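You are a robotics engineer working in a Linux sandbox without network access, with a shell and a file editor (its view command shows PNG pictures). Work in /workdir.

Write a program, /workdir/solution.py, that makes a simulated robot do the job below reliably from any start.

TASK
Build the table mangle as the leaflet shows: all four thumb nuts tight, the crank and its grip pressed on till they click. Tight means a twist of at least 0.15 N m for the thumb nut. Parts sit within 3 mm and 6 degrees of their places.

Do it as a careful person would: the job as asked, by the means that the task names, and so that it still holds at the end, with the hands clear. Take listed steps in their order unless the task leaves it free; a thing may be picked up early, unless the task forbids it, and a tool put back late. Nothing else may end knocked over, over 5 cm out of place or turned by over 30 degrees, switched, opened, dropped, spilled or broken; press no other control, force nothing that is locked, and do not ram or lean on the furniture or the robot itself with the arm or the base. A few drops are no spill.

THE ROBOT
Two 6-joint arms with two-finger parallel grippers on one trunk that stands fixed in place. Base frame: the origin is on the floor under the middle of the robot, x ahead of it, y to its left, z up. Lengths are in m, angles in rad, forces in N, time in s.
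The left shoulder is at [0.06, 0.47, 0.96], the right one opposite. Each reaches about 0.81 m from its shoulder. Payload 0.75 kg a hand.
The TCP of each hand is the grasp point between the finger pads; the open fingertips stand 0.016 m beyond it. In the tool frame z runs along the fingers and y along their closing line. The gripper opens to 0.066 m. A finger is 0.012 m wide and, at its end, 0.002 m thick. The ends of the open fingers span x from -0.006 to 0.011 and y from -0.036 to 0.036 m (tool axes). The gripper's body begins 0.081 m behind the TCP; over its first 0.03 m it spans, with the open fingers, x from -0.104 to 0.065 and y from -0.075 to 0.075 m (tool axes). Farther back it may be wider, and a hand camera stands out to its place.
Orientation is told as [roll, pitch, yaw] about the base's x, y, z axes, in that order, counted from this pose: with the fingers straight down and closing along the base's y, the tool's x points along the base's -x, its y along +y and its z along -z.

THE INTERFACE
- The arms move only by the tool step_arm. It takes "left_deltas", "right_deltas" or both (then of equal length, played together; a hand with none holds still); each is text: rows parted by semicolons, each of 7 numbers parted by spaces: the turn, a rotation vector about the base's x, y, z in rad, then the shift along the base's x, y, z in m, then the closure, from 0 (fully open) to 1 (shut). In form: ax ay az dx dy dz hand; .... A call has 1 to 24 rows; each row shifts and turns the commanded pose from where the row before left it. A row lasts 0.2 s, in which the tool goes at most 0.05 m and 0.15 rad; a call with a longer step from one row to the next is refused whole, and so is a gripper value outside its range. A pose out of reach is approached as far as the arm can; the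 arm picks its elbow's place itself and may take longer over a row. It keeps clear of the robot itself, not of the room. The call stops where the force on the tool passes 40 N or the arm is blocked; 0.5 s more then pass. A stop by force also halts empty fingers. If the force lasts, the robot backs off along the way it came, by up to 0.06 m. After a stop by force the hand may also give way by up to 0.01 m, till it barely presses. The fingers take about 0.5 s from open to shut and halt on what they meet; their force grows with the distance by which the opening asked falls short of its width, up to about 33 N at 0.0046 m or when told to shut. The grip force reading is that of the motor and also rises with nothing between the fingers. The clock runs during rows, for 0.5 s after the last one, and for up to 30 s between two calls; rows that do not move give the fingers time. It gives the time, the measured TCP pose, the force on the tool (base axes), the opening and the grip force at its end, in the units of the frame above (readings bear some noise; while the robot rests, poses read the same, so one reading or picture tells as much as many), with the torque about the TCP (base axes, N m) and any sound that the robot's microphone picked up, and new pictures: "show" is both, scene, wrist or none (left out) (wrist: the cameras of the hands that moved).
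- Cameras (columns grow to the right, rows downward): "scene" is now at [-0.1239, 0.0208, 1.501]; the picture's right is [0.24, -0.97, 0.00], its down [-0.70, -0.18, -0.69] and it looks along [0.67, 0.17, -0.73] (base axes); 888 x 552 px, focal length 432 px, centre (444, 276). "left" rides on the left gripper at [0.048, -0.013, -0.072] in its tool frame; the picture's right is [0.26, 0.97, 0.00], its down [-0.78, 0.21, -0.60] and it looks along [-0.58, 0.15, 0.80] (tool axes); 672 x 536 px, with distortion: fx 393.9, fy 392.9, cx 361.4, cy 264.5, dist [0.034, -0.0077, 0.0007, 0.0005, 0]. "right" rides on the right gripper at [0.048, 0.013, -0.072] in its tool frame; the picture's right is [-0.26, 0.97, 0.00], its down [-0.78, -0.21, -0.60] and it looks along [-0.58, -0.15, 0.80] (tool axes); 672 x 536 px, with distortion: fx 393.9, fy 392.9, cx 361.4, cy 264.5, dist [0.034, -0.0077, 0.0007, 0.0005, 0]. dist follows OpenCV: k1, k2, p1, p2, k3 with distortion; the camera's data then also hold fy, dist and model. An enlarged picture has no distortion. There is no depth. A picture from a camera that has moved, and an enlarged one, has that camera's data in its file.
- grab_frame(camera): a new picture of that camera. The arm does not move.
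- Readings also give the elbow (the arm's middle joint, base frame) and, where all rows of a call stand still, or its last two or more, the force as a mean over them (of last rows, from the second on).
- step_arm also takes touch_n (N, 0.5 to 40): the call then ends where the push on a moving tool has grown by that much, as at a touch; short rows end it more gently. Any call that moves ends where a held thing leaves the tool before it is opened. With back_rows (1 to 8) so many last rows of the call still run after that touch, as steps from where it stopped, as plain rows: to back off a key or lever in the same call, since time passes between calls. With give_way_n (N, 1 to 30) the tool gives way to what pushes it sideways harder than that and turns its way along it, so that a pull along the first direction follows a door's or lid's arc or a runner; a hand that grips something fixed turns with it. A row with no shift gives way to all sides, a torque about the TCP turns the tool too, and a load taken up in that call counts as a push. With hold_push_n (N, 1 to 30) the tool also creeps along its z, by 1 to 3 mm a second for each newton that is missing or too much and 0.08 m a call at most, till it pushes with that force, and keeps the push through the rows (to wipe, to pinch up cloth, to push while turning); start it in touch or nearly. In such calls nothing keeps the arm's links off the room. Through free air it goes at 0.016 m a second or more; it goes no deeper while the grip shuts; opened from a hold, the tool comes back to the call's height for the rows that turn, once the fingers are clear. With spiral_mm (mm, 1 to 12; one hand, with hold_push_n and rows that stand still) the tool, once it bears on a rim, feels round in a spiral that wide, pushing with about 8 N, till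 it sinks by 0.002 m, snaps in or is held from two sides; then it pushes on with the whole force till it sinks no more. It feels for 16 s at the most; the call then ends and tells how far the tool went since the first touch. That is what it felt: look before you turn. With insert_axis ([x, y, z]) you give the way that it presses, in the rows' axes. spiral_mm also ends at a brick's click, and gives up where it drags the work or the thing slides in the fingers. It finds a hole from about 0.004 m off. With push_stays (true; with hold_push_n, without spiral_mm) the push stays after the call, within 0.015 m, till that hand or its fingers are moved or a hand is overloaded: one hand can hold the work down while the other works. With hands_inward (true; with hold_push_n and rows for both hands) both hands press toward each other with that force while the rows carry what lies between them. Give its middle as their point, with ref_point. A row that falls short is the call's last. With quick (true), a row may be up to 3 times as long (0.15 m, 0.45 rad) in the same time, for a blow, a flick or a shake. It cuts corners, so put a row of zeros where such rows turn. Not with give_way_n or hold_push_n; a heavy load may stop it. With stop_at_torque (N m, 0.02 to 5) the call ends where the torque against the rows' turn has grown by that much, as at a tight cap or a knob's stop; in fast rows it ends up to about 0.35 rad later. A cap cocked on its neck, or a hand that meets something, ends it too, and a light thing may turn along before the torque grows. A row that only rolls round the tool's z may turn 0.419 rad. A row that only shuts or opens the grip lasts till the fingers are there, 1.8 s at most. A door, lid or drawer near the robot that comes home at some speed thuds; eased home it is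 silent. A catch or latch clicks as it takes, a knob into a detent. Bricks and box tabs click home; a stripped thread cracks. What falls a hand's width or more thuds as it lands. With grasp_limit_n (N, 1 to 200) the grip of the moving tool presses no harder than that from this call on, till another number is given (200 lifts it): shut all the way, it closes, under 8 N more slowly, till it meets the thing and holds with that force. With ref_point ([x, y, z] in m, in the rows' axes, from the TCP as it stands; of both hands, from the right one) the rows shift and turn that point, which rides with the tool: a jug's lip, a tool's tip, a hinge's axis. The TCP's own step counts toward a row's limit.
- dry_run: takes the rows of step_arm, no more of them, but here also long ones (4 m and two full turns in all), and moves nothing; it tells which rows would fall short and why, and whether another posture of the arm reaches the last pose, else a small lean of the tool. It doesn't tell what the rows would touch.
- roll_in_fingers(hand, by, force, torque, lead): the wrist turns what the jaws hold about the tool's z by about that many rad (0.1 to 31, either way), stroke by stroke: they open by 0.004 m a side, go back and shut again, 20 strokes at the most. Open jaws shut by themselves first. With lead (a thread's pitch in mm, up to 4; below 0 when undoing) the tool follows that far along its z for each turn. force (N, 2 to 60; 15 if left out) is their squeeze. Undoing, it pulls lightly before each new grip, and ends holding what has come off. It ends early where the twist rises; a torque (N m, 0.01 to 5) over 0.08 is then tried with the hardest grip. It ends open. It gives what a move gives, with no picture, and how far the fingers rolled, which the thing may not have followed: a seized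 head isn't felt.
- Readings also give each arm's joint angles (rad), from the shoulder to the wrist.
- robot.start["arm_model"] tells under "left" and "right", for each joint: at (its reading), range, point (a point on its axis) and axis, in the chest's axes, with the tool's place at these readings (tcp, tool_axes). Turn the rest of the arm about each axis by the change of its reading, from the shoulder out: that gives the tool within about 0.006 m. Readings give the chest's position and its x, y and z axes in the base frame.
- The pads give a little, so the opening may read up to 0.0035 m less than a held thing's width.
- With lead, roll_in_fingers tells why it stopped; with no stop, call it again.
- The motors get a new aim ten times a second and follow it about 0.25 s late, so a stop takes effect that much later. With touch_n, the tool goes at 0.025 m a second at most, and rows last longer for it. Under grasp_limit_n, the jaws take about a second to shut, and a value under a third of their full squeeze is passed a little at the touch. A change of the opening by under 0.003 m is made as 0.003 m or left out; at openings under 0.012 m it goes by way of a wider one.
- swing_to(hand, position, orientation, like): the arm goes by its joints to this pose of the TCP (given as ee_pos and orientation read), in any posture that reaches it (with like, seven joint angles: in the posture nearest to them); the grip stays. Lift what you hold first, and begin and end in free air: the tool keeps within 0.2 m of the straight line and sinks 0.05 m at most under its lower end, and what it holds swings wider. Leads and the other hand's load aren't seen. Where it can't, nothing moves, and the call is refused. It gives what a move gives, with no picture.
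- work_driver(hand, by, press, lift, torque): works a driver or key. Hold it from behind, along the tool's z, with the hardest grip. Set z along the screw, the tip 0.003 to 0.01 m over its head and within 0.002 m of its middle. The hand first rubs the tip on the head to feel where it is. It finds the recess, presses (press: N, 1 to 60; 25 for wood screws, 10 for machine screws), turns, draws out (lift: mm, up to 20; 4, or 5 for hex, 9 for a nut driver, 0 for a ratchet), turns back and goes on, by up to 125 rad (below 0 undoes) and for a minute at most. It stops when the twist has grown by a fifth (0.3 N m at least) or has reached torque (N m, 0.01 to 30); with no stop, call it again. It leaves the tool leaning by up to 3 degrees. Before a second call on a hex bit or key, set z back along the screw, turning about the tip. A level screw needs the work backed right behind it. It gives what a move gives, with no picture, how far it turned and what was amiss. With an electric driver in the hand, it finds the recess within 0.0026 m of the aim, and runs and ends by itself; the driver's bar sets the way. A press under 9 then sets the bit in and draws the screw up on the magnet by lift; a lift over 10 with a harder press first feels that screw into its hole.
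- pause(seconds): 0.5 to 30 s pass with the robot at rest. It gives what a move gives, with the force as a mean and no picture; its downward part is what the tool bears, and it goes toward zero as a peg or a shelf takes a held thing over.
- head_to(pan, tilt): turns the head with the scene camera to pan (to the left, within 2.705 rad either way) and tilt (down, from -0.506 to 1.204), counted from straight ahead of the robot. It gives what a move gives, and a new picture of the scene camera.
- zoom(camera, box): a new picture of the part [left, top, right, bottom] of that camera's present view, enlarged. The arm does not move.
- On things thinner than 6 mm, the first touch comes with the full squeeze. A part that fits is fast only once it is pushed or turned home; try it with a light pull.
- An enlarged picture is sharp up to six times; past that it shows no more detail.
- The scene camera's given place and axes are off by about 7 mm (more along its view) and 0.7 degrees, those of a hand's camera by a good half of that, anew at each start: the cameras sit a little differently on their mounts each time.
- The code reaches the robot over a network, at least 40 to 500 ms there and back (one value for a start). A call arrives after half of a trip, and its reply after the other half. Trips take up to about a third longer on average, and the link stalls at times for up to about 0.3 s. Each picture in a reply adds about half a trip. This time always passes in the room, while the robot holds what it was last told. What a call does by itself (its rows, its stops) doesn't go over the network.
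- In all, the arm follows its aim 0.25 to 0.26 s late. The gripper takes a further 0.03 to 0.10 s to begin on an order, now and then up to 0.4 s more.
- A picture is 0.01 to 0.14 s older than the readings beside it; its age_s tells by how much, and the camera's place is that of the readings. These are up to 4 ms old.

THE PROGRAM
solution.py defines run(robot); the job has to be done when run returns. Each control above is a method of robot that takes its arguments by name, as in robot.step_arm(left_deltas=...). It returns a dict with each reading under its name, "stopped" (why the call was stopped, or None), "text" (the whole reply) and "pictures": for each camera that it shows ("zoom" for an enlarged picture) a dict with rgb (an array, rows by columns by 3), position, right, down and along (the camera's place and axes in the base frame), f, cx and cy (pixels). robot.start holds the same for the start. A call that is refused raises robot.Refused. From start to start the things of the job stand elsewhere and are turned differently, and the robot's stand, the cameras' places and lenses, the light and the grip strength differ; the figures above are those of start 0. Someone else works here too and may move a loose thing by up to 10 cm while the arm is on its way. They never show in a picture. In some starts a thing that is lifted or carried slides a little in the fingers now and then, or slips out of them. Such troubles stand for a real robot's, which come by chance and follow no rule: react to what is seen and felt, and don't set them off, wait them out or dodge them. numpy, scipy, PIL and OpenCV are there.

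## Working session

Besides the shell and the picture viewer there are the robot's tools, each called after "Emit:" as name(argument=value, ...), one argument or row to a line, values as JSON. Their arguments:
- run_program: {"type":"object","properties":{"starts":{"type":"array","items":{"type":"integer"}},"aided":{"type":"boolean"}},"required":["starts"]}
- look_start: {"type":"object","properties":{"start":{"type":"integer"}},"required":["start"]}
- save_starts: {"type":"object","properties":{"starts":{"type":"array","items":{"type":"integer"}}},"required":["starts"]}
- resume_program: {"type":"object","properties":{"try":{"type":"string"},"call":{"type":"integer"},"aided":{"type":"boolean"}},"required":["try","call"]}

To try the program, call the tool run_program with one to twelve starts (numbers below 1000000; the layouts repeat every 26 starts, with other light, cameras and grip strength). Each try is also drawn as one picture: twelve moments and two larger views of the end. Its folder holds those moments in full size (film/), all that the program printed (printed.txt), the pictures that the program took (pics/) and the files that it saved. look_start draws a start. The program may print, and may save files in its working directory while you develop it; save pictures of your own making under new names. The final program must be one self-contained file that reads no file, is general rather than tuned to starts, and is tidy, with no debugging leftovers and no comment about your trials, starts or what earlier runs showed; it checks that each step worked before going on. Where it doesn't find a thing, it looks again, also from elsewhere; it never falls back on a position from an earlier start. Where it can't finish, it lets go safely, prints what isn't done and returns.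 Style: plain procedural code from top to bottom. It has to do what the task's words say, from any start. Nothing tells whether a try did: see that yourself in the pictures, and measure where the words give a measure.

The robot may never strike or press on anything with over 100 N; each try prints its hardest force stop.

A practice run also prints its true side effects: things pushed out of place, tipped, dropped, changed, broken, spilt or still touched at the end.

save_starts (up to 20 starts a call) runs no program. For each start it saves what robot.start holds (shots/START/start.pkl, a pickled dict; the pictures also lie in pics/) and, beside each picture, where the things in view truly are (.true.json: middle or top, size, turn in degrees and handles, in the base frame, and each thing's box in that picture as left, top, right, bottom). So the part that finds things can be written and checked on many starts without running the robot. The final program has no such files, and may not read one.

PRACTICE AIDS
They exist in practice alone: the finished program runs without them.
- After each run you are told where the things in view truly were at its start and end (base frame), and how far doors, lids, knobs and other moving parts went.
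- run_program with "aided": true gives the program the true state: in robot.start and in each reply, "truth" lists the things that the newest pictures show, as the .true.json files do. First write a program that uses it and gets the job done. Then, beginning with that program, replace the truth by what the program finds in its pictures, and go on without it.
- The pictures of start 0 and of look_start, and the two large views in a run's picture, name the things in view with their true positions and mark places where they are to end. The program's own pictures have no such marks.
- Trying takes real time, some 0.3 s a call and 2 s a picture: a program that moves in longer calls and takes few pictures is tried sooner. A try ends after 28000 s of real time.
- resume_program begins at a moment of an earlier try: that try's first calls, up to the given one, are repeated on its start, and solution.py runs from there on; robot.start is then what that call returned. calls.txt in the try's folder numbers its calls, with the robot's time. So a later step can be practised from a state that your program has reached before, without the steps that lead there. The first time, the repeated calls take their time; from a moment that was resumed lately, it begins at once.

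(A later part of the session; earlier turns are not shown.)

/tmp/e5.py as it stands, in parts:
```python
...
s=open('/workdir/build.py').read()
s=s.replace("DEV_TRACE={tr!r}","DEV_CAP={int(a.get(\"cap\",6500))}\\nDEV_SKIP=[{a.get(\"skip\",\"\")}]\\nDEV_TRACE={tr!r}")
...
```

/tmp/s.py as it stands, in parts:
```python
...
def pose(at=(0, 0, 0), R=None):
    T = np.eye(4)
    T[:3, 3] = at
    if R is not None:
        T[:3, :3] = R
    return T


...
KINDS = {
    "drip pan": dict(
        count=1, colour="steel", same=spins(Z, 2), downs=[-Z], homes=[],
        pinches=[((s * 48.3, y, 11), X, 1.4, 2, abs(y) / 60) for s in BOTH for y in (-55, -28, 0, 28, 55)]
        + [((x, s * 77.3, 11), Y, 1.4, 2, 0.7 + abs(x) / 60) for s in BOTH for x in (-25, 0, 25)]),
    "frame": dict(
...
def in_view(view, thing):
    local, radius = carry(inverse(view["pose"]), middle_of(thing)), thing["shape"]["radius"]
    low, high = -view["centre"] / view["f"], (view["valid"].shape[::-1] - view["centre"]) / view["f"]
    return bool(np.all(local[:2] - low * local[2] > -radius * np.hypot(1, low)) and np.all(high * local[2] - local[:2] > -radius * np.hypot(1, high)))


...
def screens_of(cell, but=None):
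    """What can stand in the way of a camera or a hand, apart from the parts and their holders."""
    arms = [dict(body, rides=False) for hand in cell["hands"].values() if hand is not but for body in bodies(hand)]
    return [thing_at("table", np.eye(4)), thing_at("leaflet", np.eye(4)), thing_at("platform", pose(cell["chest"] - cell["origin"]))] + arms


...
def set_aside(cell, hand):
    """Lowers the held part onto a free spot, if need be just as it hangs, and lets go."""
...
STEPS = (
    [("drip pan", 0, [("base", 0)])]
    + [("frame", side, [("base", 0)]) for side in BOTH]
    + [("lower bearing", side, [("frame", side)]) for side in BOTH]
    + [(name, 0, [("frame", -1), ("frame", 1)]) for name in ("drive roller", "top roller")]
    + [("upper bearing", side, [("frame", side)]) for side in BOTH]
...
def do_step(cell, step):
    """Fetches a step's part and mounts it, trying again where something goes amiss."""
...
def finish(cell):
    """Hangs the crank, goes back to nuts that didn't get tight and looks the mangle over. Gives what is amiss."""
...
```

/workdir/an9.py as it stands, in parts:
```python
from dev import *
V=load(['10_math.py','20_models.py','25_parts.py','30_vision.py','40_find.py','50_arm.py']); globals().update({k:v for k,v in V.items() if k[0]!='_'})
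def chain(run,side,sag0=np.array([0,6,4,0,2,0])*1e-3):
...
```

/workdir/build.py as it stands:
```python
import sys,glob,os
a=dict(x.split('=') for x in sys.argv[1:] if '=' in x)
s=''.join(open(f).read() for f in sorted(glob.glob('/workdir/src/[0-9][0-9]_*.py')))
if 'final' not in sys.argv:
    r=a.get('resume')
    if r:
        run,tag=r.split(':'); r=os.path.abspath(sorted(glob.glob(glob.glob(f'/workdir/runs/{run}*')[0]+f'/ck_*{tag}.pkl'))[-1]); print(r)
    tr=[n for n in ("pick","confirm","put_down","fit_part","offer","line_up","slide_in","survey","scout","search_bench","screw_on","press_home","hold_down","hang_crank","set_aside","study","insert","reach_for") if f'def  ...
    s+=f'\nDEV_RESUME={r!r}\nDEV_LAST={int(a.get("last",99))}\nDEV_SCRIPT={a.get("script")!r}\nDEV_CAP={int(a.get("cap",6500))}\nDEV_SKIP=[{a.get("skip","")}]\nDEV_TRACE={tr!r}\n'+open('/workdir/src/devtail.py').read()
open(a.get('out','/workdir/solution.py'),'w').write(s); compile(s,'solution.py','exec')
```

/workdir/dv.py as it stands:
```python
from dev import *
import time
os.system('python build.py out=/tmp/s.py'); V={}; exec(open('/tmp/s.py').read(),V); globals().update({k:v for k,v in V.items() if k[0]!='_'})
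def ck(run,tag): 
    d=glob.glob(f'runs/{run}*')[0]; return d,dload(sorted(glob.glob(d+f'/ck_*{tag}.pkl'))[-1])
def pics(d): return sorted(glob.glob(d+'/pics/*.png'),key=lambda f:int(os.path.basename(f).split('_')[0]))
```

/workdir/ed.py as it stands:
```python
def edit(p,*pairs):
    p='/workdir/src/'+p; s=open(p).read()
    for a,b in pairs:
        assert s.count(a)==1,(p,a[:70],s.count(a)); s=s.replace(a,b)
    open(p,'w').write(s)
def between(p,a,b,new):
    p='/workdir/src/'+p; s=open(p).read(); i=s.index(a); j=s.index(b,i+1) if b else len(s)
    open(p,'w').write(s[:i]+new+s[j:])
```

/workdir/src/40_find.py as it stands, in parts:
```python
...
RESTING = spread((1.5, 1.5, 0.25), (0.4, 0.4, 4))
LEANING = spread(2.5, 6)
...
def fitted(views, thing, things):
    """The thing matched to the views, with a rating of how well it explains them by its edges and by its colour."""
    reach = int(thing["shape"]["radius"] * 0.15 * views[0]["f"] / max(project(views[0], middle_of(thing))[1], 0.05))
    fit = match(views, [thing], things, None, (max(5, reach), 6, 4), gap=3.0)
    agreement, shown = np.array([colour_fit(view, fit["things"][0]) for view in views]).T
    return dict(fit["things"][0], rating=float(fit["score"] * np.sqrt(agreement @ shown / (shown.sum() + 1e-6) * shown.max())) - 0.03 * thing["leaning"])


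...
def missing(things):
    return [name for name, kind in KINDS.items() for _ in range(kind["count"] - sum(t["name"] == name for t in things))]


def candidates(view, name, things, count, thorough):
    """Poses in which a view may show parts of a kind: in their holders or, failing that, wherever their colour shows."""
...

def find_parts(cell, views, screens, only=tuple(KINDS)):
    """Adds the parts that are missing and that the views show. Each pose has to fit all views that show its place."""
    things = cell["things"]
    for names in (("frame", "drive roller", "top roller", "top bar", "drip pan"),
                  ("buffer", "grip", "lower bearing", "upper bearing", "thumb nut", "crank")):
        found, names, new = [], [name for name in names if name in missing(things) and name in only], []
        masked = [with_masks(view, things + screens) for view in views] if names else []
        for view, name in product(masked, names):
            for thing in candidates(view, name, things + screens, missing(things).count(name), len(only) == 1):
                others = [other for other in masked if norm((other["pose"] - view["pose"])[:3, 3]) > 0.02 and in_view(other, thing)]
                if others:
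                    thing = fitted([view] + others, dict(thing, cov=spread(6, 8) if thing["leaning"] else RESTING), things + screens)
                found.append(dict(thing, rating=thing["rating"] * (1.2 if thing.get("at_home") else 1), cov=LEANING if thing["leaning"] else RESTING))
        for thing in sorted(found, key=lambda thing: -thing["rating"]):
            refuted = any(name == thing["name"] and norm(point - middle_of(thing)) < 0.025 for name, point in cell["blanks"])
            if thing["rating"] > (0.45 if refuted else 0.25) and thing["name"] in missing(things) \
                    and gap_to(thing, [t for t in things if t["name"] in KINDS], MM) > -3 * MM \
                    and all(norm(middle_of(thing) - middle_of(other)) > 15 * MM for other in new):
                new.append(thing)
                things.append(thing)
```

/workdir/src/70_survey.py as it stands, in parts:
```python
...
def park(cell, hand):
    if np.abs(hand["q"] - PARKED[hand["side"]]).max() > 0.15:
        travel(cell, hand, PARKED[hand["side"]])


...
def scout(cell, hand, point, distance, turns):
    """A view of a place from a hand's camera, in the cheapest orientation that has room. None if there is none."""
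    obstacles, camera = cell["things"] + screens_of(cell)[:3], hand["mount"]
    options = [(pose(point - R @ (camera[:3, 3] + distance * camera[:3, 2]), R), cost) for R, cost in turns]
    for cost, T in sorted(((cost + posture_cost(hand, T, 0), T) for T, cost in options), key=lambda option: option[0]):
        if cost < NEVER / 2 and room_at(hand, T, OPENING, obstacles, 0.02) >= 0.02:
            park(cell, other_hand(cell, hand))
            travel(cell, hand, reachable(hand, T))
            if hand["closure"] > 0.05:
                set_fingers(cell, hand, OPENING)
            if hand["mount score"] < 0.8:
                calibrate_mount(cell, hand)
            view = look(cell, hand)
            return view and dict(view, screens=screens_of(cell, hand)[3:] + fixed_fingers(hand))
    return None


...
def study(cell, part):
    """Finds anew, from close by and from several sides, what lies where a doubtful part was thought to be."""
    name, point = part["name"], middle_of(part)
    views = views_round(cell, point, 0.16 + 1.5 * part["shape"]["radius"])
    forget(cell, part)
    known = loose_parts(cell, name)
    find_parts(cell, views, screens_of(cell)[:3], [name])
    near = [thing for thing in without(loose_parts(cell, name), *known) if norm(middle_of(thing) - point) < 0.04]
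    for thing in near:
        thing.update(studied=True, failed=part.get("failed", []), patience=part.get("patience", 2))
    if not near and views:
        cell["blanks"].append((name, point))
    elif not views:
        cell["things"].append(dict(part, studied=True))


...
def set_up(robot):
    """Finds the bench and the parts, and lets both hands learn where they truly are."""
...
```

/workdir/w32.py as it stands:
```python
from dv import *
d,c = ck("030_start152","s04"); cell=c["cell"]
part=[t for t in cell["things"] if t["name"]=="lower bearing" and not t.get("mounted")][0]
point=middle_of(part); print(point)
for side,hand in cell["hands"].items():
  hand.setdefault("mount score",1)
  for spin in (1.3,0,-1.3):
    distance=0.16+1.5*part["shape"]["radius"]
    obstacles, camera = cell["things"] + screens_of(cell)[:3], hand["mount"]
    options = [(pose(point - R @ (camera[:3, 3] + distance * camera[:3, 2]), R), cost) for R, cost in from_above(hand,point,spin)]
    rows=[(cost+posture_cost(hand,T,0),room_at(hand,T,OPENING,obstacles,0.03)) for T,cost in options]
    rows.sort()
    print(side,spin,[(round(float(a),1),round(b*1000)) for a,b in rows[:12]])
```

```bash
cd /workdir && cat > e1.py <<'E'
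from ed import *
edit('40_find.py',
 ('def find_parts(cell, views, screens, only=tuple(KINDS)):','def find_parts(cell, views, screens, only=tuple(KINDS), guesses=()):'),
 ('''            for thing in candidates(view, name, things + screens, missing(things).count(name), len(only) == 1):
''','''            guessed = [fitted([view], guess, things + screens) for guess in guesses if in_view(view, guess)]
            for thing in guessed + candidates(view, name, things + screens, missing(things).count(name), len(only) == 1):
'''))
edit('70_survey.py',
 ('''    options = [(pose(point - R @ (camera[:3, 3] + distance * camera[:3, 2]), R), cost) for R, cost in turns]
''','''    options = [(pose(point - R @ (camera[:3, 3] + (distance + more) * camera[:3, 2]), R), cost + 25 * more) for R, cost in turns for more in (0, 0.05)]
'''),
 ('''    find_parts(cell, views, screens_of(cell)[:3], [name])
    near''','''    find_parts(cell, views, screens_of(cell)[:3], [name], [dict(part, cov=LEANING if part["leaning"] else RESTING)])
    near'''))
open('src/99_run.py','w').write('''

def build(cell):
    """Goes through the leaflet's steps. Gives what is amiss at the end."""
    for index, step in enumerate(STEPS):
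        if not do_step(cell, step):
            return ["the %s isn't mounted" % later[0] for later in STEPS[index:]]
    return finish(cell)


def run(robot):
    cell = set_up(robot)
    if cell is None:
        print("Not done: the bench wasn't found, so nothing is mounted.")
        return
    try:
        amiss = build(cell)
    except robot.Refused as refusal:
        amiss = ["the robot refused a move (%s)" % refusal] + ["the %s isn't mounted" % step[0] for step in STEPS if step[:2] not in cell["mounted"]]
    for hand in cell["hands"].values():
        if hand["held"]:
            set_aside(cell, hand)
        park(cell, hand)
    print("Not done: %s." % "; ".join(amiss) if amiss else "The mangle is built.")
''')
E
python e1.py; cat src/83_nuts.py src/84_crank.py
```

```text
# ---------------------------------------------------------------- turning the thumb nuts

PITCH = 1.0 * MM
NUT_WIDTH = 21.6 * MM
NUT_OPENING = 29.5 * MM
NUT_SEAT = 167.3 * MM
NUT_POINT = np.array([2.8, 0, 16]) * MM
ORBIT = 0.3
ROLL_FRICTION = 0.05
TIGHT = 0.18


def around_nut(nut, R):
    """The tool's pose, turned by R, that has the nut between the fingertips. Leaning, they reach higher and farther."""
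    return pose(carry(nut["pose"], (13.5 + 6 * R[2, 2]) * MM * Z) + 1.5 * MM * R[:, 2] * [1, 1, 0] - R @ NUT_POINT, R)


def orbit(cell, hand, nut, angle, sink=0.0):
    """Swings the tool clockwise round a nut's axis."""
    centre = middle_of(nut)
    return glide(cell, hand, pose(-sink * Z) @ about(centre, -angle * nut["pose"][:3, 2]) @ tool(hand), 6 * MM, centre, contact=True)


def turning_stance(cell, nut):
    """The hand that turns a nut, and its orientation: as upright as its reach allows."""
    obstacles, options = without(cell["things"], nut) + screens_of(cell)[:3], []
    for hand in cell["hands"].values():
        outward = unit((middle_of(nut) - hand["shoulder"]) * [1, 1, 0])
        for lean in np.arange(0, 64, 3) * DEG:
            for yaw in np.arange(-60, 61, 15) * DEG:
                R = turn(yaw * Z) @ turn(np.cross(outward, Z) * lean) @ turn_between(X, outward) @ FINGERS_DOWN
                poses = np.array([around_nut(nut, turn(angle * Z) @ R) for angle in (-ORBIT, 0, ORBIT)])
                options.append((posture_cost(hand, poses, 0).max() + 8 * lean + 0.3 * abs(yaw), hand, R, poses))
    for room in (2 * MM, LEAST_ROOM):
        for cost, hand, R, poses in sorted(options, key=lambda option: option[0]):
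            if cost < NEVER and all(room_at(hand, T, NUT_OPENING, obstacles) > room for T in poses):
                return hand, R
    return None, None


def swing_room(cell, hand, nut, R):
    """How far the wrist may roll each way with the fingertips staying on the nut's rim."""
    obstacles = without(obstacles_for(cell, hand), nut)
    for swing in np.arange(0.8, 0.25, -0.05):
        poses = [around_nut(nut, R) @ pose(R=turn(share * swing * Z)) for share in (-1, -0.5, 0.5, 1)]
        if all(abs(T[2, 1]) < 0.22 and room_at(hand, T, NUT_OPENING, obstacles) > 1.5 * MM for T in poses):
            return swing
    return 0.25


def watch_nut(cell, hand, nut):
    """How high the nut stands over its seat, or None if the pictures don't show it on its stud."""
    for _ in range(2):
        nut["cov"] = spread((0.7, 0.7, 1.5), 1.5)
        if look(cell, hand, [nut]) and nut["score"] > 0.3:
            return nut["pose"][2, 3] - NUT_SEAT
    return None


def spin(cell, hand, nut, R, drop):
    """Spins a nut down its thread by about so much, in quick strokes of the wrist with a light grip."""
    loose, light = closure_for(NUT_OPENING), closure_for(NUT_WIDTH - 3 * MM)
    swing = swing_room(cell, hand, nut, R)
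    strokes = 2 if swing > 0.41 else 3
    rolls, closures = zip(*([(-swing, loose), (-swing, light), (swing, light), (swing, light), (swing, loose)] * strokes + [(0, loose)]))
    gain = strokes * 2 * swing * -R[2, 2] / (2 * np.pi) * PITCH
    for _ in range(int(drop / gain + 0.8)):
        settle(cell, hand, around_nut(nut, R), 1.8 * MM, NUT_POINT, 0.01, 0.5 * Z)
        send(cell, hand, [hand["aim"] + [0, 0, 0, 0, 0, hand["sign"] * roll] for roll in rolls], closures, quick=True)
        nut["pose"] = pose(-0.8 * min(gain, max(nut["pose"][2, 3] - NUT_SEAT, 0)) * Z) @ nut["pose"]


def wrench(cell, hand, nut, R, least):
    """One stroke round the nut's own axis with the hardest grip, of at least so many steps. Gives the twist that it took."""
    start, twist = around_nut(nut, turn(ORBIT * Z) @ R) @ pose(-0.8 * MM * X), 0.0
    glide(cell, hand, start, 10 * MM, middle_of(nut))
    settle(cell, hand, start, 1.4 * MM, NUT_POINT, 0.01, 0.5 * Z)
    set_fingers(cell, hand, 0.0)
    for count in range(4):
        if hand["width"] > NUT_WIDTH - 2.5 * MM and (count < least or twist < TIGHT):
            orbit(cell, hand, nut, ORBIT / 2)
            twist = max(twist, (-hand["wrench"][3:] @ hand["read"][:3, 2] - ROLL_FRICTION) / -R[2, 2])
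    let_go(cell, hand, NUT_OPENING)
    return twist


def screw_on(cell, nut):
    """Spins a nut that stands on its stud down till it stops, then tightens it. False if that doesn't work."""
    hand, R = turning_stance(cell, nut)
    nut["cov"] = spread((0.7, 0.7, 1.2), 1.5)
    if hand is None or not reach_for(cell, hand, nut, inverse(nut["pose"]) @ around_nut(nut, R), NUT_WIDTH):
        return False
    set_fingers(cell, hand, NUT_OPENING)
    height, stalls, tight = nut["pose"][2, 3] - NUT_SEAT, 0, False
    while not tight and stalls < 5 and height is not None:
        drop = np.clip(height, 0.8 * MM, 2 * MM)
        spin(cell, hand, nut, R, drop)
        before, height = height, watch_nut(cell, hand, nut)
        if height is not None and before - height < 0.4 * drop:
            stalls += 1
            if height < 3.5 * MM:
                first = wrench(cell, hand, nut, R, 4)
                tight = first > TIGHT / 2 and wrench(cell, hand, nut, R, 1) > TIGHT and (first > TIGHT or wrench(cell, hand, nut, R, 1) > TIGHT)
                glide(cell, hand, around_nut(nut, R), 10 * MM, middle_of(nut))
    withdraw(cell, hand)
    nut["tight"] = tight
    return tight


# ---------------------------------------------------------------- the crank's swing

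def play_of(thing):
    """The covariance of a mounted thing's step. The crank may also swing round its hub."""
    if thing["name"] != "crank":
        return 25 * BASE_DRIFT if thing["name"] == "base" else spread((0.5, 0.5, 0.2), 0.4)
    axis = thing["pose"][:3, 1]
    swing = np.r_[np.cross(axis, middle_of(thing) - thing["pose"][:3, 3]), axis] * 3 * DEG
    return spread((0.5, 1.2, 0.5), 0.5) + np.outer(swing, swing)


def crank_seat(cell):
    """The crank's pose on the drive roller, its arm hanging straight down."""
    roller_pose = cell["mounted"]["drive roller", 0]["pose"]
    return pose(carry(roller_pose, -115 * MM * Y), turn_between(Y, roller_pose[:3, 1]))


def swing_of(crank):
    return np.arctan2(crank["pose"][0, 2], crank["pose"][2, 2])


def swung(crank, angle):
    """The crank, turned on round its hub by an angle."""
    crank = dict(crank, pose=crank["pose"] @ pose(R=turn(angle * Y)))
    return dict(crank, cov=play_of(crank))


def side_stances():
    """Orientations of the tool whose fingers close across the rollers' axis, and how far each tilts along that axis."""
    return [(turn(lean * Y) @ turn(tilt * X) @ turn(side * np.pi / 2 * Z) @ FINGERS_DOWN, tilt, side)
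            for lean, tilt, side in product(np.arange(-70, 61, 5) * DEG, np.arange(0, 85, 7) * DEG, BOTH)]


def find_swing(cell, crank):
    """Finds from the side and from the head how the mounted crank stands: where it and the mangle behind it explain most edges."""
    hand, hanging = cell["hands"]["right"], dict(crank, pose=crank_seat(cell))
    turns = [(R, 4 * angle_between(R @ hand["mount"][:3, 2], Y - 0.25 * Z) ** 2) for R, _, _ in side_stances()]
    side_view = scout(cell, hand, carry(hanging["pose"], -22 * MM * Y), 0.2, turns)
    views = [dict(mangle_view(cell, (-180, -20)), screens=screens_of(cell)[3:])] + [side_view] * bool(side_view)
    built = [thing for thing in without(cell["things"], crank) if thing.get("mounted") or thing["name"] == "base"]
    others = without(cell["things"], crank, *built) + screens_of(cell)[:3]
    fits = sorted((match(views, [swung(hanging, angle)], built + others, None, (6, 4), gap=4.0) for angle in np.arange(-180, 180, 4) * DEG), key=evidence)
    fit = max(fits[-24:], key=lambda fit: evidence(match(views, fit["things"] + fixed(built), others, None, (4,), gap=4.0)) - 0.3 * fit["strain"])
    crank.update(pose=fit["things"][0]["pose"], cov=fit["covs"][1] + 0.1 * play_of(fit["things"][0]), score=fit["score"])


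def crank_stance(cell, crank, handle, width):
    """A hand, the crank's poses along its arc toward the bottom, and the tool's poses that carry its handle there."""
    obstacles, swing = without(cell["things"], crank) + screens_of(cell)[:3], swing_of(crank)
    for part_way, room in ((1, 2.5 * MM), (0.5, 2.5 * MM), (1, MM), (0.5, MM), (0.25, MM)):
        stages, options = [swung(crank, -share * swing) for share in np.linspace(0, part_way, 3 + int(part_way * abs(swing) / 0.1))], []
        for hand, (R, tilt, side) in product(cell["hands"].values(), side_stances()):
            poses = np.array([pose(carry(stage["pose"], handle) + R @ (4 * MM * Z - TIP), R) for stage in stages])
            options.append((posture_cost(hand, np.r_[poses, backed(poses[[0, -1]], HOVER)], 0).max() + abs(tilt - 0.5) - 0.3 * side, hand, poses))
        for cost, hand, poses in sorted(options, key=lambda option: option[0]):
            if cost < NEVER and all(room_at(hand, T, width + 8 * MM, obstacles + [stage]) > room for T, stage in zip(poses, stages)):
                return hand, stages, poses
    return None, None, None


def hang_crank(cell, tolerance):
    """Turns the crank by its pin, or by its grip, till its arm points straight down. False if it doesn't get there."""
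    crank = cell["mounted"]["crank", 0]
    handle, width = ((PIN - 26 * Y) * MM, 22 * MM) if ("grip", 0) in cell["mounted"] else ((PIN - 17 * Y) * MM, 7.8 * MM)
    for _ in range(5):
        hand, stages, poses = crank_stance(cell, crank, handle, width) if abs(swing_of(crank)) > tolerance else (None, None, None)
        if hand is None:
            break
        crank["cov"] = play_of(crank)
        if reach_for(cell, hand, crank, inverse(crank["pose"]) @ poses[0], width):
            opening, start = hand["width"], carry(crank["pose"], handle)
            angles = np.linspace(0, swing_of(stages[-1]) - swing_of(crank), len(stages))[1:]
            set_fingers(cell, hand, width - 3 * MM)
            arc = [pose(carry(swung(crank, angle)["pose"], handle) - start) @ tool(hand) for angle in angles]
            trace(cell, hand, arc, contact=True)
            settle(cell, hand, arc[-1], 0.8 * MM, TIP, 0.005, Y)
            let_go(cell, hand, opening)
            crank.update(swung(crank, angles[-1]))
            withdraw(cell, hand)
        find_swing(cell, crank)
    return abs(swing_of(crank)) <= tolerance


# ---------------------------------------------------------------- pressing the crank and its grip home

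# In mm: the middle of each one's outer face, and how wide the fingers stand to press on it, clear of the crank's bore.
FACES = {"crank": (np.array([0, -22, 0]), 13), "grip": (np.array([0, -40, 0]), 4)}


def on_face(part, R, gap):
    """The tool's pose, turned by R, that has its fingertips so far off a part's outer face."""
    leading = TIP + 5 * MM * X * np.clip(4 * R[1, 0], -1, 1)
    return pose(carry(part["pose"], FACES[part["name"]][0] * MM - gap * Y) - R @ leading, R)


def pressing_stance(cell, part):
    """The hand that presses on a part's outer face, and its orientation: as nearly along the axis as its reach allows."""
    obstacles, width, options = without(cell["things"], part) + screens_of(cell)[:3], FACES[part["name"]][1] * MM, []
    for hand, (R, tilt, _) in product(cell["hands"].values(), side_stances()):
        poses = np.array([on_face(part, R, gap * MM) for gap in (-12, 5, 30)])
        options.append((posture_cost(hand, poses, 0).max() - 4 * np.sin(tilt), hand, R, poses))
    for cost, hand, R, poses in sorted(options, key=lambda option: option[0]):
        if cost < NEVER / 2 and room_at(hand, poses[1], width, [part]) > 3.5 * MM and all(room_at(hand, T, width, obstacles) > 3 * MM for T in poses[1:]):
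            return hand, R
    return None, None


def hold_down(cell, hand):
    """Sets a hand's fingertips on the top bar and presses, so that the mangle can't slide."""
    bar, obstacles = cell["mounted"]["top bar", 0], obstacles_for(cell, hand)
    point = middle_of(bar) + np.array([0, -35 * hand["sign"], 13]) * MM
    poses = [pose(point - R @ TIP, R) for R, tilt, _ in side_stances() if tilt == 0]
    for T in sorted(poses, key=lambda T: posture_cost(hand, pose(HOVER * Z) @ T, 0)):
        if posture_cost(hand, np.array([T, pose(HOVER * Z) @ T]), 0).max() < NEVER and room_at(hand, pose(10 * MM * Z) @ T, 0, obstacles) > 3 * MM:
            set_fingers(cell, hand, 0.0)
            if travel(cell, hand, reachable(hand, pose(HOVER * Z) @ T)) and look(cell, hand):
                glide(cell, hand, pose(8 * MM * Z) @ T)
                settle(cell, hand, pose(6 * MM * Z) @ T, 1.5 * MM)
                glide(cell, hand, T, 3 * MM, contact=True)
                push(cell, hand, -18 * Z, point)
            return


def press(cell, hand, way, point, forces):
    """Presses a point of the tool against the way out of a seat, harder and harder, till the part clicks or gives way too far."""
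    start = tool(hand)[:3, 3]
    for force in forces:
        if "snap" in cell["sounds"] or (start - tool(hand)[:3, 3]) @ way > 22 * MM or not push(cell, hand, -force * way, carry(tool(hand), point)):
            break
    relax(cell, hand)


def press_home(cell, part, attempts):
    """Presses a part that sits on its pin home with the fingertips. If it resists, the other hand holds the mangle down."""
    for attempt in range(attempts):
        hand, R = pressing_stance(cell, part) if "snap" not in cell["sounds"] else (None, None)
        if hand is None:
            break
        helper, way = other_hand(cell, hand), -part["pose"][:3, 1]
        park(cell, helper)
        set_fingers(cell, hand, FACES[part["name"]][1] * MM)
        travel(cell, hand, reachable(hand, on_face(part, R, 30 * MM)))
        if attempt:
            mangle_view(cell, (-180, -20))
            part["cov"] = play_of(part) + spread((6 * (part["name"] == "grip"), 1, 1), 0.5)
            hold_down(cell, helper)
        for gap in (30, 12, 4, 4):
            glide(cell, hand, on_face(part, R, gap * MM), 6 * MM)
            look(cell, hand, [part])
        settle(cell, hand, on_face(part, R, 3 * MM), 0.8 * MM, TIP, 0.01, way)
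        glide(cell, hand, on_face(part, R, -2 * MM), 2.5 * MM, contact=True)
        press(cell, hand, way, TIP, (range(6, 40, 4), (8, 16, 24, 40), (10, 18, 50))[attempt])
        glide(cell, hand, pose(way * 30 * MM) @ tool(hand), 6 * MM)
        if attempt:
            relax(cell, helper)
            glide(cell, helper, pose(HOVER * Z) @ tool(helper))
    return "snap" in cell["sounds"]
```

```bash
cd /workdir && cat src/50_arm.py
```

```text
# ---------------------------------------------------------------- the arms
# All poses are in the bench's frame: the base frame, shifted to the middle of the mangle's base.

UPPER_ARM, ARM_BEND, FOREARM, HAND = 0.30585, 0.19595, 0.3, 0.2
JOINT_RANGE = np.array([[-3.0, 3.0], [-1.78, 1.2], [0.25, 3.05], [-2.9, 2.9], [0.12, 2.15], [-2.9, 2.9]])
JOINT_FRICTION = np.array([1.8, 21.5, 5.5, 2, 3.5, 2]) * 1e-3
JOINT_STIFFNESS = np.array([160, 200, 200, 65, 125, 15.0])
JOINT_NOISE = np.array([1.0, 2.2, 2.2, 1.2, 1.5, 1.2]) * 1e-3
FINGERS_DOWN = np.diag([-1.0, 1.0, -1.0])
OPENING = 0.066
TIP = np.array([3.4, 0, 16]) * MM

# The readings are off by a part that is fixed in the bench's frame, a part that is fixed in the
# tool's frame, and a part that wanders as the arm moves. Pictures keep an estimate of all three.
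WANDER = spread(3, 0.7)
FIRST_ERROR = block_diag(spread(11, 2), spread(2.5, 2.7), WANDER)


def new_hand(side, start):
    chest = np.array(start["chest position"])
    hand = {"side": side, "sign": -1 if side == "left" else 1, "shoulder": chest + start["arm_model"][side]["point"][1],
            "error": np.zeros(18), "cov": FIRST_ERROR.copy(), "friction": JOINT_FRICTION.copy(), "way": np.zeros(6),
            "closure": 1 - min(start[side + "_grip_width"] / OPENING, 1), "held": None, "width": start[side + "_grip_width"], "mount score": 0.45}
    hand["q"] = np.array(start[side + "_joint angles"])[[0, 1, 3, 4, 5, 6]]
    hand["aim"], hand["read"] = hand["q"].copy(), told_pose(start, side)
    hand["mount"] = inverse(hand["read"]) @ view_of(start["pictures"][side])["told"]
    return hand


def told_pose(reply, side):
    roll, pitch, yaw = reply[side + "_orientation"]
    return pose(reply[side + "_ee_pos"], turn(yaw * Z) @ turn(pitch * Y) @ turn(roll * X) @ FINGERS_DOWN)


def links(hand, q):
    """The poses of the upper arm, the forearm and the tool, and how each joint moves the tool."""
    s = hand["sign"]
    waist = turn(s * q[0] * Z)
    upper, bent = waist @ turn((q[1] + ARM_BEND) * Y), waist @ turn((q[1] + q[2]) * Y)
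    elbow = hand["shoulder"] + upper[:, 2] * UPPER_ARM
    wrist, rolled = elbow + bent[:, 2] * FOREARM, bent @ turn(s * q[3] * Z)
    R = rolled @ turn(q[4] * Y) @ turn(s * q[5] * Z)
    tcp = wrist + R[:, 2] * HAND
    axes = np.array([s * Z, waist[:, 1], waist[:, 1], s * bent[:, 2], rolled[:, 1], s * R[:, 2]])
    levers = tcp - np.array([hand["shoulder"], hand["shoulder"], elbow, wrist, wrist, wrist])
    return pose(hand["shoulder"], upper), pose(wrist, rolled), pose(tcp, R), np.vstack([np.cross(axes, levers).T, axes.T])


def truly(hand, read):
    """Where the tool truly is when it reads so."""
    fixed, own, wander = hand["error"].reshape(3, 6)
    R = read[:3, :3]
    return pose(read[:3, 3] + fixed[:3] + wander[:3] + R @ own[:3], turn(fixed[3:] + wander[3:]) @ R @ turn(own[3:]))


def tool(hand):
    return truly(hand, hand["read"])


def joints_for(hand, T):
    """The joint angles that truly put the tool at the poses T, and how much of the reach is left."""
    fixed, own, wander = hand["error"].reshape(3, 6)
    R = turn(-fixed[3:] - wander[3:]) @ T[..., :3, :3] @ turn(-own[3:])
    return joints_reading(hand, T[..., :3, 3] - fixed[:3] - wander[:3] - R @ own[:3], R)


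def joints_reading(hand, point, R):
    """The joint angles at which the tool reads so, and how much of the reach is left."""
    wrist = point - HAND * R[..., 2] - hand["shoulder"]
    distance, heading = np.linalg.norm(wrist, axis=-1), np.arctan2(wrist[..., 1], wrist[..., 0])
    bend = np.arccos(np.clip((distance ** 2 - UPPER_ARM ** 2 - FOREARM ** 2) / (2 * UPPER_ARM * FOREARM), -1, 1))
    lean = np.arccos(wrist[..., 2] / distance) - np.arctan2(FOREARM * np.sin(bend), UPPER_ARM + FOREARM * np.cos(bend))
    ch, sh, cp, sp = np.cos(heading), np.sin(heading), np.cos(lean + bend), np.sin(lean + bend)
    M = np.stack([np.stack(row, axis=-1) for row in ((cp * ch, cp * sh, -sp), (-sh, ch, 0 * ch), (sp * ch, sp * sh, cp))], axis=-2) @ R
    s = hand["sign"]
    q = np.stack([s * heading, lean - ARM_BEND, bend + ARM_BEND, s * np.arctan2(M[..., 1, 2], M[..., 0, 2]),
                  np.arccos(np.clip(M[..., 2, 2], -1, 1)), s * np.arctan2(M[..., 2, 1], -M[..., 2, 0])], axis=-1)
    return q, UPPER_ARM + FOREARM - distance


def reachable(hand, T):
    """The joint angles for one pose, or None."""
    q, left = joints_for(hand, T)
    return q if left > MM and np.all((q > JOINT_RANGE[:, 0]) & (q < JOINT_RANGE[:, 1])) else None


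def error_map(hand):
    R = hand["read"][:3, :3]
    return np.hstack([np.eye(6), block_diag(R, R), np.eye(6)])


def rig_of(hand):
    return {"pivot": tool(hand)[:3, 3], "cov": error_map(hand) @ hand["cov"] @ error_map(hand).T}


def learn_error(hand, step, cov):
    """Takes in that a picture found the tool this step from where it was thought to be."""
    before, H = rig_of(hand)["cov"], error_map(hand)
    gain = hand["cov"] @ H.T @ np.linalg.inv(before)
    wanted = nudge(step, tool(hand)[:3, 3]) @ tool(hand)
    for _ in range(2):
        hand["error"] += gain @ step_of(wanted @ inverse(tool(hand)), tool(hand)[:3, 3])
    hand["cov"] -= gain @ (before - cov) @ gain.T
    hand["cov"][12:, 12:] += spread(0.25, 0.08)
    carry_along(hand)


def carry_along(hand):
    thing = hand["held"]
    if thing:
        T = tool(hand) @ hand["grasp"]
        R = block_diag(*[T[:3, :3] @ thing["pose"][:3, :3].T] * 2)
        thing.update(pose=T, cov=R @ thing["cov"] @ R.T)


def take_readings(cell, reply):
    """Notes the sounds and the arms' readings. The joint angles are rounded; the tool's position refines them."""
    cell["sounds"] += str(reply.get("heard", ""))
    for side, hand in cell["hands"].items():
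        if side + "_ee_pos" in reply:
            q = np.array(reply[side + "_joint angles"])[[0, 1, 3, 4, 5, 6]]
            _, _, read, J = links(hand, q)
            finer = np.array(reply[side + "_ee_pos"]) - cell["origin"] - read[:3, 3]
            q = q + J[:3].T @ np.linalg.solve(J[:3] @ J[:3].T + 0.12 * np.eye(3), finer)
            read = links(hand, q)[2]
            kept = np.exp(-norm((q - hand["q"]) * [1, 1, 1, 0.5, 0.5, 0.3]) / 1.2)
            fade = np.r_[np.ones(12), np.full(6, kept)]
            hand["error"] *= fade
            hand["cov"] = hand["cov"] * np.outer(fade, fade)
            hand["cov"][12:, 12:] += (1 - kept ** 2) * WANDER
            hand.update(q=q, read=read, width=reply[side + "_grip_width"], wrench=np.r_[reply[side + "_contact_force"], reply[side + "_wrist_torque"]])
            carry_along(hand)
    return reply


def bodies(hand, q=None, width=None, T=None):
    """The arm's parts as things, the fingers first."""
    q, width = hand["q"] if q is None else q, hand["width"] if width is None else width
    upper, forearm, read, _ = links(hand, q)
    T = truly(hand, read) if T is None else T
    fix = T @ inverse(read)
    return [thing_at("left finger", T @ pose(Y * width / 2), rides=True), thing_at("right finger", T @ pose(-Y * width / 2), rides=True),
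            thing_at("palm", T, rides=True), thing_at("wrist", T, rides=True),
            thing_at("forearm", fix @ forearm, rides=True), thing_at("upper arm", upper)]


def sag_of(hand, q):
    """How far the joints come to rest beyond their command, by the arm's own weight."""
    return np.array([0, 0.053 * norm((links(hand, q)[1][:3, 3] - hand["shoulder"])[:2]), 0.005, 0, 0, 0])


def steps_between(hand, a, b, pace):
    """The turns and shifts of the command that take the arm from one posture to another, each short enough for a row."""
    for count in range(1 + int(np.abs(b - a).sum() / 0.4 / pace), 400):
        poses = [links(hand, q - sag_of(hand, q))[2] for q in np.linspace(a, b, count + 1)]
        steps = [np.r_[turn_vector(B[:3, :3] @ A[:3, :3].T), B[:3, 3] - A[:3, 3]] for A, B in zip(poses, poses[1:])]
        if all(norm(step[:3]) < 0.14 * pace and norm(step[3:]) < 0.044 * pace for step in steps):
            break
    return steps


def send(cell, hand, aims, closures=None, **options):
    """Plays one row for each aim (joint angles), or several rows where the step is too long for one."""
    rows = []
    for aim, closure in zip(aims, closures or [hand["closure"]] * len(aims)):
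        rows += [" ".join("%.7f" % v for v in (*step, closure)) for step in steps_between(hand, hand["aim"], aim, 3.1 if options.get("quick") else 1.0)]
        hand["aim"], hand["closure"] = aim.copy(), closure
    return play(cell, hand, rows, **options)


def play(cell, hand, rows, **options):
    """Plays rows in as few calls as it takes. A stop sets the command on the tool, so it is then raised by the sag again."""
    calls = -(-len(rows) // 24)
    for k in range(calls):
        part = rows[k * len(rows) // calls:(k + 1) * len(rows) // calls]
        reply = take_readings(cell, cell["robot"].step_arm(**{hand["side"] + "_deltas": "; ".join(part)}, **options))
        if reply["stopped"]:
            hand["aim"] = hand["q"] + sag_of(hand, hand["q"])
            break
    return reply


def friction_of(hand, q):
    """How far each joint trails its aim. The shoulder's friction grows with the load on it."""
    upper, forearm, _, _ = links(hand, q)
    load = 1.15 if hand["held"] and hand["held"]["shape"]["radius"] > 0.07 else 1.0
    return hand["friction"] * np.r_[1, load * (0.25 + 1.5 * norm((forearm - upper)[:2, 3])), 1, 1, 1, 1]


def follow(cell, hand, path, contact=False, again=2):
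    """Takes the joints along a path, one row for each of its points, leading each by its friction.

    In free air, a move that ends far off its mark is made up for.
    """
    start, aims, way = hand["q"], [], np.zeros(6)
    for before, q in zip([start] + list(path), path):
        way = np.where(np.abs(q - before) > 2e-5, np.sign(q - before), way)
        aims.append(q + way * friction_of(hand, q))
    reply = send(cell, hand, aims + [aims[-1]] * 2 + [path[-1]])
    if reply["stopped"]:
        relax(cell, hand)
    elif not contact:
        short = (path[-1] - hand["q"]) * way
        stuck = (np.abs(hand["q"] - start) < 1e-3) & (short > 1e-3)
        if np.abs(path[-1] - start).max() < 0.25:
            reversed_ = way * hand["way"] < 0
            hand["friction"] = np.clip(hand["friction"] + 0.08 * reversed_ * np.clip(short, -0.012, 0.012), 0.6 * JOINT_FRICTION, 1.8 * JOINT_FRICTION)
        hand["aim"] = np.where(way != 0, hand["q"] - way * stuck * 0.15 * hand["friction"], hand["aim"])
        hand["way"] = np.where(way != 0, way, hand["way"])
        if again and norm(links(hand, path[-1])[2][:3, 3] - hand["read"][:3, 3]) > 14 * MM:
            return follow(cell, hand, np.linspace(hand["q"], path[-1], 4)[1:], again=again - 1)
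    return reply


def relax(cell, hand):
    """Takes back what the aim lies beyond the tool."""
    return send(cell, hand, [hand["q"].copy()])


def trace(cell, hand, poses, **options):
    """Moves the tool through the poses, as far as it reaches."""
    offset, path = hand["q"] - joints_for(hand, tool(hand))[0], []
    for T in poses:
        q = reachable(hand, T)
        if q is None:
            break
        path.append(q + offset)
    return follow(cell, hand, path, **options) if path else None


def glide(cell, hand, goal, pace=8 * MM, pivot=None, **options):
    """Moves the tool to a goal so that the pivot, by default the tool's own point, goes along a straight line."""
    T = tool(hand)
    pivot = T[:3, 3] if pivot is None else pivot
    step = step_of(goal @ inverse(T), pivot)
    count = 1 + int(max(norm(step[:3]), norm(step[3:]) * 0.1) / pace)
    return trace(cell, hand, [nudge(step * k / count, pivot) @ T for k in range(1, count + 1)], **options)


def misfit(hand, goal, point, lever, loose):
    """The weights and the weighted step from the tool to a goal. Along loose a miss matters less."""
    T = tool(hand)
    arm = carry(T, point) - T[:3, 3]
    weights = block_diag(np.eye(3) - 0.7 * np.outer(loose, loose), np.diag(np.ones(3) * lever))
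    weights[:3, 3:] = weights[:3, :3] @ np.cross(np.eye(3), arm).T
    return weights, weights @ step_of(goal @ inverse(T), T[:3, 3])


def correct(cell, hand, goal, point=TIP, lever=0.03, loose=Z):
    """One small move toward a goal, by just those joints whose moving gains more than it scatters."""
    weights, miss = misfit(hand, goal, point, lever, loose)
    J, best = weights @ links(hand, hand["q"])[3], (miss @ miss, None)
    for chosen in range(1, 64):
        moving = np.array([chosen >> k & 1 for k in range(6)], bool)
        change = np.zeros(6)
        change[moving] = np.linalg.solve(J[:, moving].T @ J[:, moving] + 2e-4 * np.eye(moving.sum()), J[:, moving].T @ miss)
        cost = np.sum((miss - J @ change) ** 2) + np.sum((J * JOINT_NOISE)[:, moving] ** 2) * 0.6 + 2e-4 * change @ change
        if cost < best[0]:
            best = (cost, change)
    if best[1] is not None:
        hand["aim"] = np.where(best[1] != 0, hand["aim"], hand["q"])
        follow(cell, hand, [hand["q"] + best[1]])
    return best[1] is not None


def settle(cell, hand, goal, tolerance, point=TIP, lever=0.03, loose=Z):
    """Corrects till the readings put the tool within the tolerance of a goal."""
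    for _ in range(5):
        if norm(misfit(hand, goal, point, lever, loose)[1]) < tolerance or not correct(cell, hand, goal, point, lever, loose):
            break
    return norm(misfit(hand, goal, point, lever, loose)[1])


def push(cell, hand, force, point):
    """Aims so far beyond where the tool is that the soft joints put a force on a point. False if the call was stopped."""
    torque = links(hand, hand["q"])[3].T @ np.r_[force, np.cross(point - tool(hand)[:3, 3], force)]
    aim = hand["q"] + torque / JOINT_STIFFNESS + 0.7 * np.clip(torque / JOINT_STIFFNESS / 0.01, -1, 1) * friction_of(hand, hand["q"])
    return not send(cell, hand, [(hand["aim"] + aim) / 2, aim, aim, aim])["stopped"]


def closure_for(width):
    return float(np.clip(1 - width / OPENING, 0, 1))


def set_fingers(cell, hand, width):
    hand["closure"] = closure_for(width)
    return play(cell, hand, ["0 0 0 0 0 0 %.4f" % hand["closure"]])
```

```bash
cd /workdir && python build.py cap=7500 && python chk.py | grep -v "unused local\|undefined top"; python w32.py | head -3
```

```text
unused []
2484 lines
[0.1 0.3 0. ]
left 1.3 [(0.9, 23), (1.1, 22), (1.2, 28), (1.4, 21), (1.4, 28), (1.5, 27), (1.6, 29), (1.7, 30), (1.7, 30), (1.8, 30), (1.9, 28), (2.1, 25)]
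left 0 [(0.8, 20), (1.0, 18), (1.1, 18), (1.1, 16), (1.1, 17), (1.3, 21), (1.4, 8), (1.4, 19), (1.6, 21), (1.6, 26), (1.6, 12), (1.8, 14)]
```

Emit:
run_program(
  starts=[156,170,174,181],
)

```text
start 156: the program ran to its end; ended at 5114 s after 2894 calls; force stops 0; side effects: mangle grip is still touched; picture: runs/031_start156/film.png
truly, at the start (base frame, m): drip pan middle [0.618, -0.075, 0.76], turned -90.0 degrees; side frame middle [0.613, 0.405, 0.829], turned -90.0 degrees; lower bearing middle [0.541, 0.471, 0.761], turned 23.0 degrees; upper bearing middle [0.445, 0.404, 0.766], turned -168.0 degrees; rubber buffer middle [0.473, -0.047, 0.759], turned 48.0 degrees; side frame middle [0.613, 0.48, 0.829], turned -90.0 degrees; lower bearing middle [0.488, 0.474, 0.761], turned -94.0 degrees; upper bearing middle [0.428, 0.48, 0.766], turned -90.0 degrees; rubber buffer middle [0.533, -0.072, 0.759], turned 163.0 degrees; drive roller middle [0.417, 0.14, 0.774], turned 0.0 degrees; top roller middle [0.487, 0.15, 0.774], turned 0.0 degrees; top bar middle [0.528, 0.33, 0.763], turned 0.0 degrees; thumb nut middle [0.394, -0.208, 0.757], turned 5.0 degrees; thumb nut middle [0.524, 0.009, 0.757], turned 42.0 degrees; thumb nut middle [0.503, -0.145, 0.757], turned 124.0 degrees; thumb nut middle [0.394, -0.104, 0.757], turned 98.0 degrees
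truly, at the end (base frame, m): drip pan middle [0.609, 0.15, 0.776], turned -90.0 degrees; side frame middle [0.609, 0.056, 0.845], turned -89.0 degrees; upper bearing middle [0.609, 0.056, 0.883], turned -89.0 degrees; rubber buffer middle [0.609, 0.057, 0.899], turned 91.0 degrees; side frame middle [0.609, 0.246, 0.845], turned -90.0 degrees; lower bearing middle [0.61, 0.056, 0.813], turned -89.0 degrees; upper bearing middle [0.609, 0.246, 0.882], turned 90.0 degrees; drive roller middle [0.609, 0.143, 0.826], turned 1.0 degrees; top roller middle [0.61, 0.152, 0.866], turned 0.0 degrees; top bar middle [0.608, 0.151, 0.922], turned -90.0 degrees; thumb nut middle [0.585, 0.056, 0.924], turned 110.0 degrees; thumb nut middle [0.633, 0.246, 0.924], turned 8.0 degrees; thumb nut middle [0.585, 0.246, 0.924], turned 119.0 degrees; thumb nut middle [0.633, 0.057, 0.925], turned -149.0 degrees; crank middle [0.618, 0.016, 0.804], turned 1.0 degrees; crank grip middle [0.63, -0.041, 0.777], turned -176.0 degrees
Not done from 17 ('grip', 0)

start 170: the program ran to its end; ended at 829 s after 520 calls; force stops 3, the hardest at 40 N; side effects: mangle side1 is still touched; mangle press is still touched; picture: runs/031_start170/film.png
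truly, at the start (base frame, m): drip pan middle [0.518, -0.025, 0.76], turned -90.0 degrees; side frame middle [0.513, 0.455, 0.829], turned -90.0 degrees; lower bearing middle [0.595, 0.476, 0.756], turned -104.0 degrees; upper bearing middle [0.32, 0.448, 0.766], turned 171.0 degrees; rubber buffer middle [0.432, 0.005, 0.759], turned -6.0 degrees; side frame middle [0.513, 0.53, 0.829], turned -90.0 degrees; lower bearing middle [0.418, 0.465, 0.761], turned 149.0 degrees; upper bearing middle [0.301, 0.555, 0.766], turned -179.0 degrees; rubber buffer middle [0.324, -0.073, 0.759], turned -37.0 degrees; drive roller middle [0.317, 0.19, 0.774], turned 0.0 degrees; top roller middle [0.387, 0.2, 0.774], turned 0.0 degrees; top bar middle [0.428, 0.38, 0.763], turned 0.0 degrees; thumb nut middle [0.413, -0.106, 0.757], turned -1.0 degrees; thumb nut middle [0.398, -0.162, 0.757], turned 165.0 degrees; thumb nut middle [0.325, -0.009, 0.757], turned -154.0 degrees; thumb nut middle [0.337, -0.182, 0.75], turned 8.0 degrees
truly, at the end (base frame, m): drip pan middle [0.509, 0.199, 0.776], turned -90.0 degrees; side frame middle [0.513, 0.455, 0.829], turned -90.0 degrees; lower bearing middle [0.595, 0.476, 0.756], turned -104.0 degrees; upper bearing middle [0.32, 0.448, 0.766], turned 171.0 degrees; rubber buffer middle [0.432, 0.005, 0.759], turned -6.0 degrees; side frame middle [0.52, 0.12, 0.876], turned 91.0 degrees; lower bearing middle [0.418, 0.465, 0.761], turned 149.0 degrees; upper bearing middle [0.301, 0.555, 0.766], turned -179.0 degrees; rubber buffer middle [0.324, -0.073, 0.759], turned -37.0 degrees; drive roller middle [0.317, 0.191, 0.774], turned 0.0 degrees; top roller middle [0.389, 0.2, 0.774], turned -180.0 degrees; top bar middle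 [0.428, 0.38, 0.763], turned 0.0 degrees; thumb nut middle [0.413, -0.106, 0.757], turned -1.0 degrees; thumb nut middle [0.398, -0.162, 0.757], turned 165.0 degrees; thumb nut middle [0.325, -0.009, 0.757], turned -154.0 degrees; thumb nut middle [0.337, -0.182, 0.75], turned 8.0 degrees
Not done from 1 ('frame', -1)

start 174: the program ran to its end; ended at 2570 s after 1484 calls; force stops 3, the hardest at 40 N; side effects: none; picture: runs/031_start174/film.png
truly, at the start (base frame, m): drip pan middle [0.517, -0.179, 0.76], turned 1.0 degrees; side frame middle [0.463, 0.355, 0.829], turned -90.0 degrees; lower bearing middle [0.39, 0.469, 0.761], turned -169.0 degrees; upper bearing middle [0.24, 0.358, 0.766], turned -152.0 degrees; rubber buffer middle [0.314, -0.116, 0.759], turned 16.0 degrees; side frame middle [0.463, 0.43, 0.829], turned -90.0 degrees; lower bearing middle [0.346, 0.409, 0.761], turned 174.0 degrees; upper bearing middle [0.288, 0.415, 0.766], turned -54.0 degrees; rubber buffer middle [0.436, -0.044, 0.759], turned -2.0 degrees; drive roller middle [0.267, 0.09, 0.774], turned 0.0 degrees; top roller middle [0.337, 0.1, 0.774], turned 0.0 degrees; top bar middle [0.378, 0.28, 0.763], turned 0.0 degrees; thumb nut middle [0.325, -0.158, 0.757], turned -58.0 degrees; thumb nut middle [0.332, -0.2, 0.757], turned 155.0 degrees; thumb nut middle [0.236, -0.086, 0.757], turned 161.0 degrees; thumb nut middle [0.439, -0.283, 0.75], turned 9.0 degrees
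truly, at the end (base frame, m): drip pan middle [0.46, 0.102, 0.776], turned 90.0 degrees; side frame middle [0.459, 0.007, 0.845], turned -90.0 degrees; lower bearing middle [0.458, 0.197, 0.813], turned -90.0 degrees; upper bearing middle [0.459, 0.007, 0.883], turned 90.0 degrees; rubber buffer middle [0.46, 0.008, 0.899], turned -90.0 degrees; side frame middle [0.459, 0.197, 0.845], turned -90.0 degrees; lower bearing middle [0.459, 0.007, 0.813], turned -90.0 degrees; upper bearing middle [0.458, 0.197, 0.883], turned -90.0 degrees; rubber buffer middle [0.458, 0.196, 0.899], turned -90.0 degrees; drive roller middle [0.46, 0.094, 0.826], turned 0.0 degrees; top roller middle [0.46, 0.103, 0.866], turned 0.0 degrees; top bar middle [0.459, 0.103, 0.922], turned -90.0 degrees; thumb nut middle [0.483, 0.197, 0.924], turned -49.0 degrees; thumb nut middle [0.435, 0.007, 0.924], turned -176.0 degrees; thumb nut middle [0.483, 0.007, 0.924], turned -141.0 degrees; thumb nut middle [0.435, 0.197, 0.924], turned -162.0 degrees
AMISS ['the buffer seems to sit off its place', 'the buffer seems to sit off its place']

start 181: the program ran to its end; ended at 2573 s after 1378 calls; force stops 3, the hardest at 40 N; side effects: none; picture: runs/031_start181/film.png
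truly, at the start (base frame, m): drip pan middle [0.518, 0.025, 0.76], turned -90.0 degrees; side frame middle [0.513, 0.505, 0.829], turned -90.0 degrees; lower bearing middle [0.364, 0.52, 0.761], turned 89.0 degrees; upper bearing middle [0.297, 0.52, 0.766], turned 35.0 degrees; rubber buffer middle [0.417, 0.03, 0.759], turned 95.0 degrees; side frame middle [0.513, 0.58, 0.829], turned -90.0 degrees; upper bearing middle [0.332, 0.609, 0.766], turned -134.0 degrees; rubber buffer middle [0.281, 0.064, 0.759], turned 89.0 degrees; drive roller middle [0.317, 0.24, 0.774], turned 0.0 degrees; top roller middle [0.387, 0.25, 0.774], turned 0.0 degrees; top bar middle [0.428, 0.43, 0.763], turned 0.0 degrees; thumb nut middle [0.374, -0.118, 0.757], turned 77.0 degrees; thumb nut middle [0.459, -0.11, 0.757], turned -103.0 degrees; thumb nut middle [0.392, 0.095, 0.757], turned -45.0 degrees; thumb nut middle [0.312, -0.13, 0.75], turned 180.0 degrees; crank middle [0.595, -0.102, 0.749], turned -87.0 degrees
truly, at the end (base frame, m): drip pan middle [0.509, 0.248, 0.776], turned -91.0 degrees; side frame middle [0.508, 0.156, 0.845], turned -90.0 degrees; lower bearing middle [0.509, 0.156, 0.813], turned -90.0 degrees; upper bearing middle [0.508, 0.346, 0.883], turned 90.0 degrees; rubber buffer middle [0.508, 0.156, 0.898], turned 90.0 degrees; side frame middle [0.509, 0.346, 0.845], turned -90.0 degrees; lower bearing middle [0.509, 0.346, 0.813], turned -90.0 degrees; upper bearing middle [0.508, 0.156, 0.882], turned -90.0 degrees; rubber buffer middle [0.508, 0.346, 0.899], turned 90.0 degrees; drive roller middle [0.508, 0.243, 0.826], turned 0.0 degrees; top roller middle [0.509, 0.252, 0.866], turned 0.0 degrees; top bar middle [0.509, 0.251, 0.922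], turned -90.0 degrees; thumb nut middle [0.533, 0.346, 0.924], turned 125.0 degrees; thumb nut middle [0.484, 0.156, 0.924], turned -59.0 degrees; thumb nut middle [0.532, 0.156, 0.924], turned -23.0 degrees; thumb nut middle [0.485, 0.346, 0.924], turned -171.0 degrees
AMISS ['the drip pan seems to sit off its place', 'the buffer seems to sit off its place']
```

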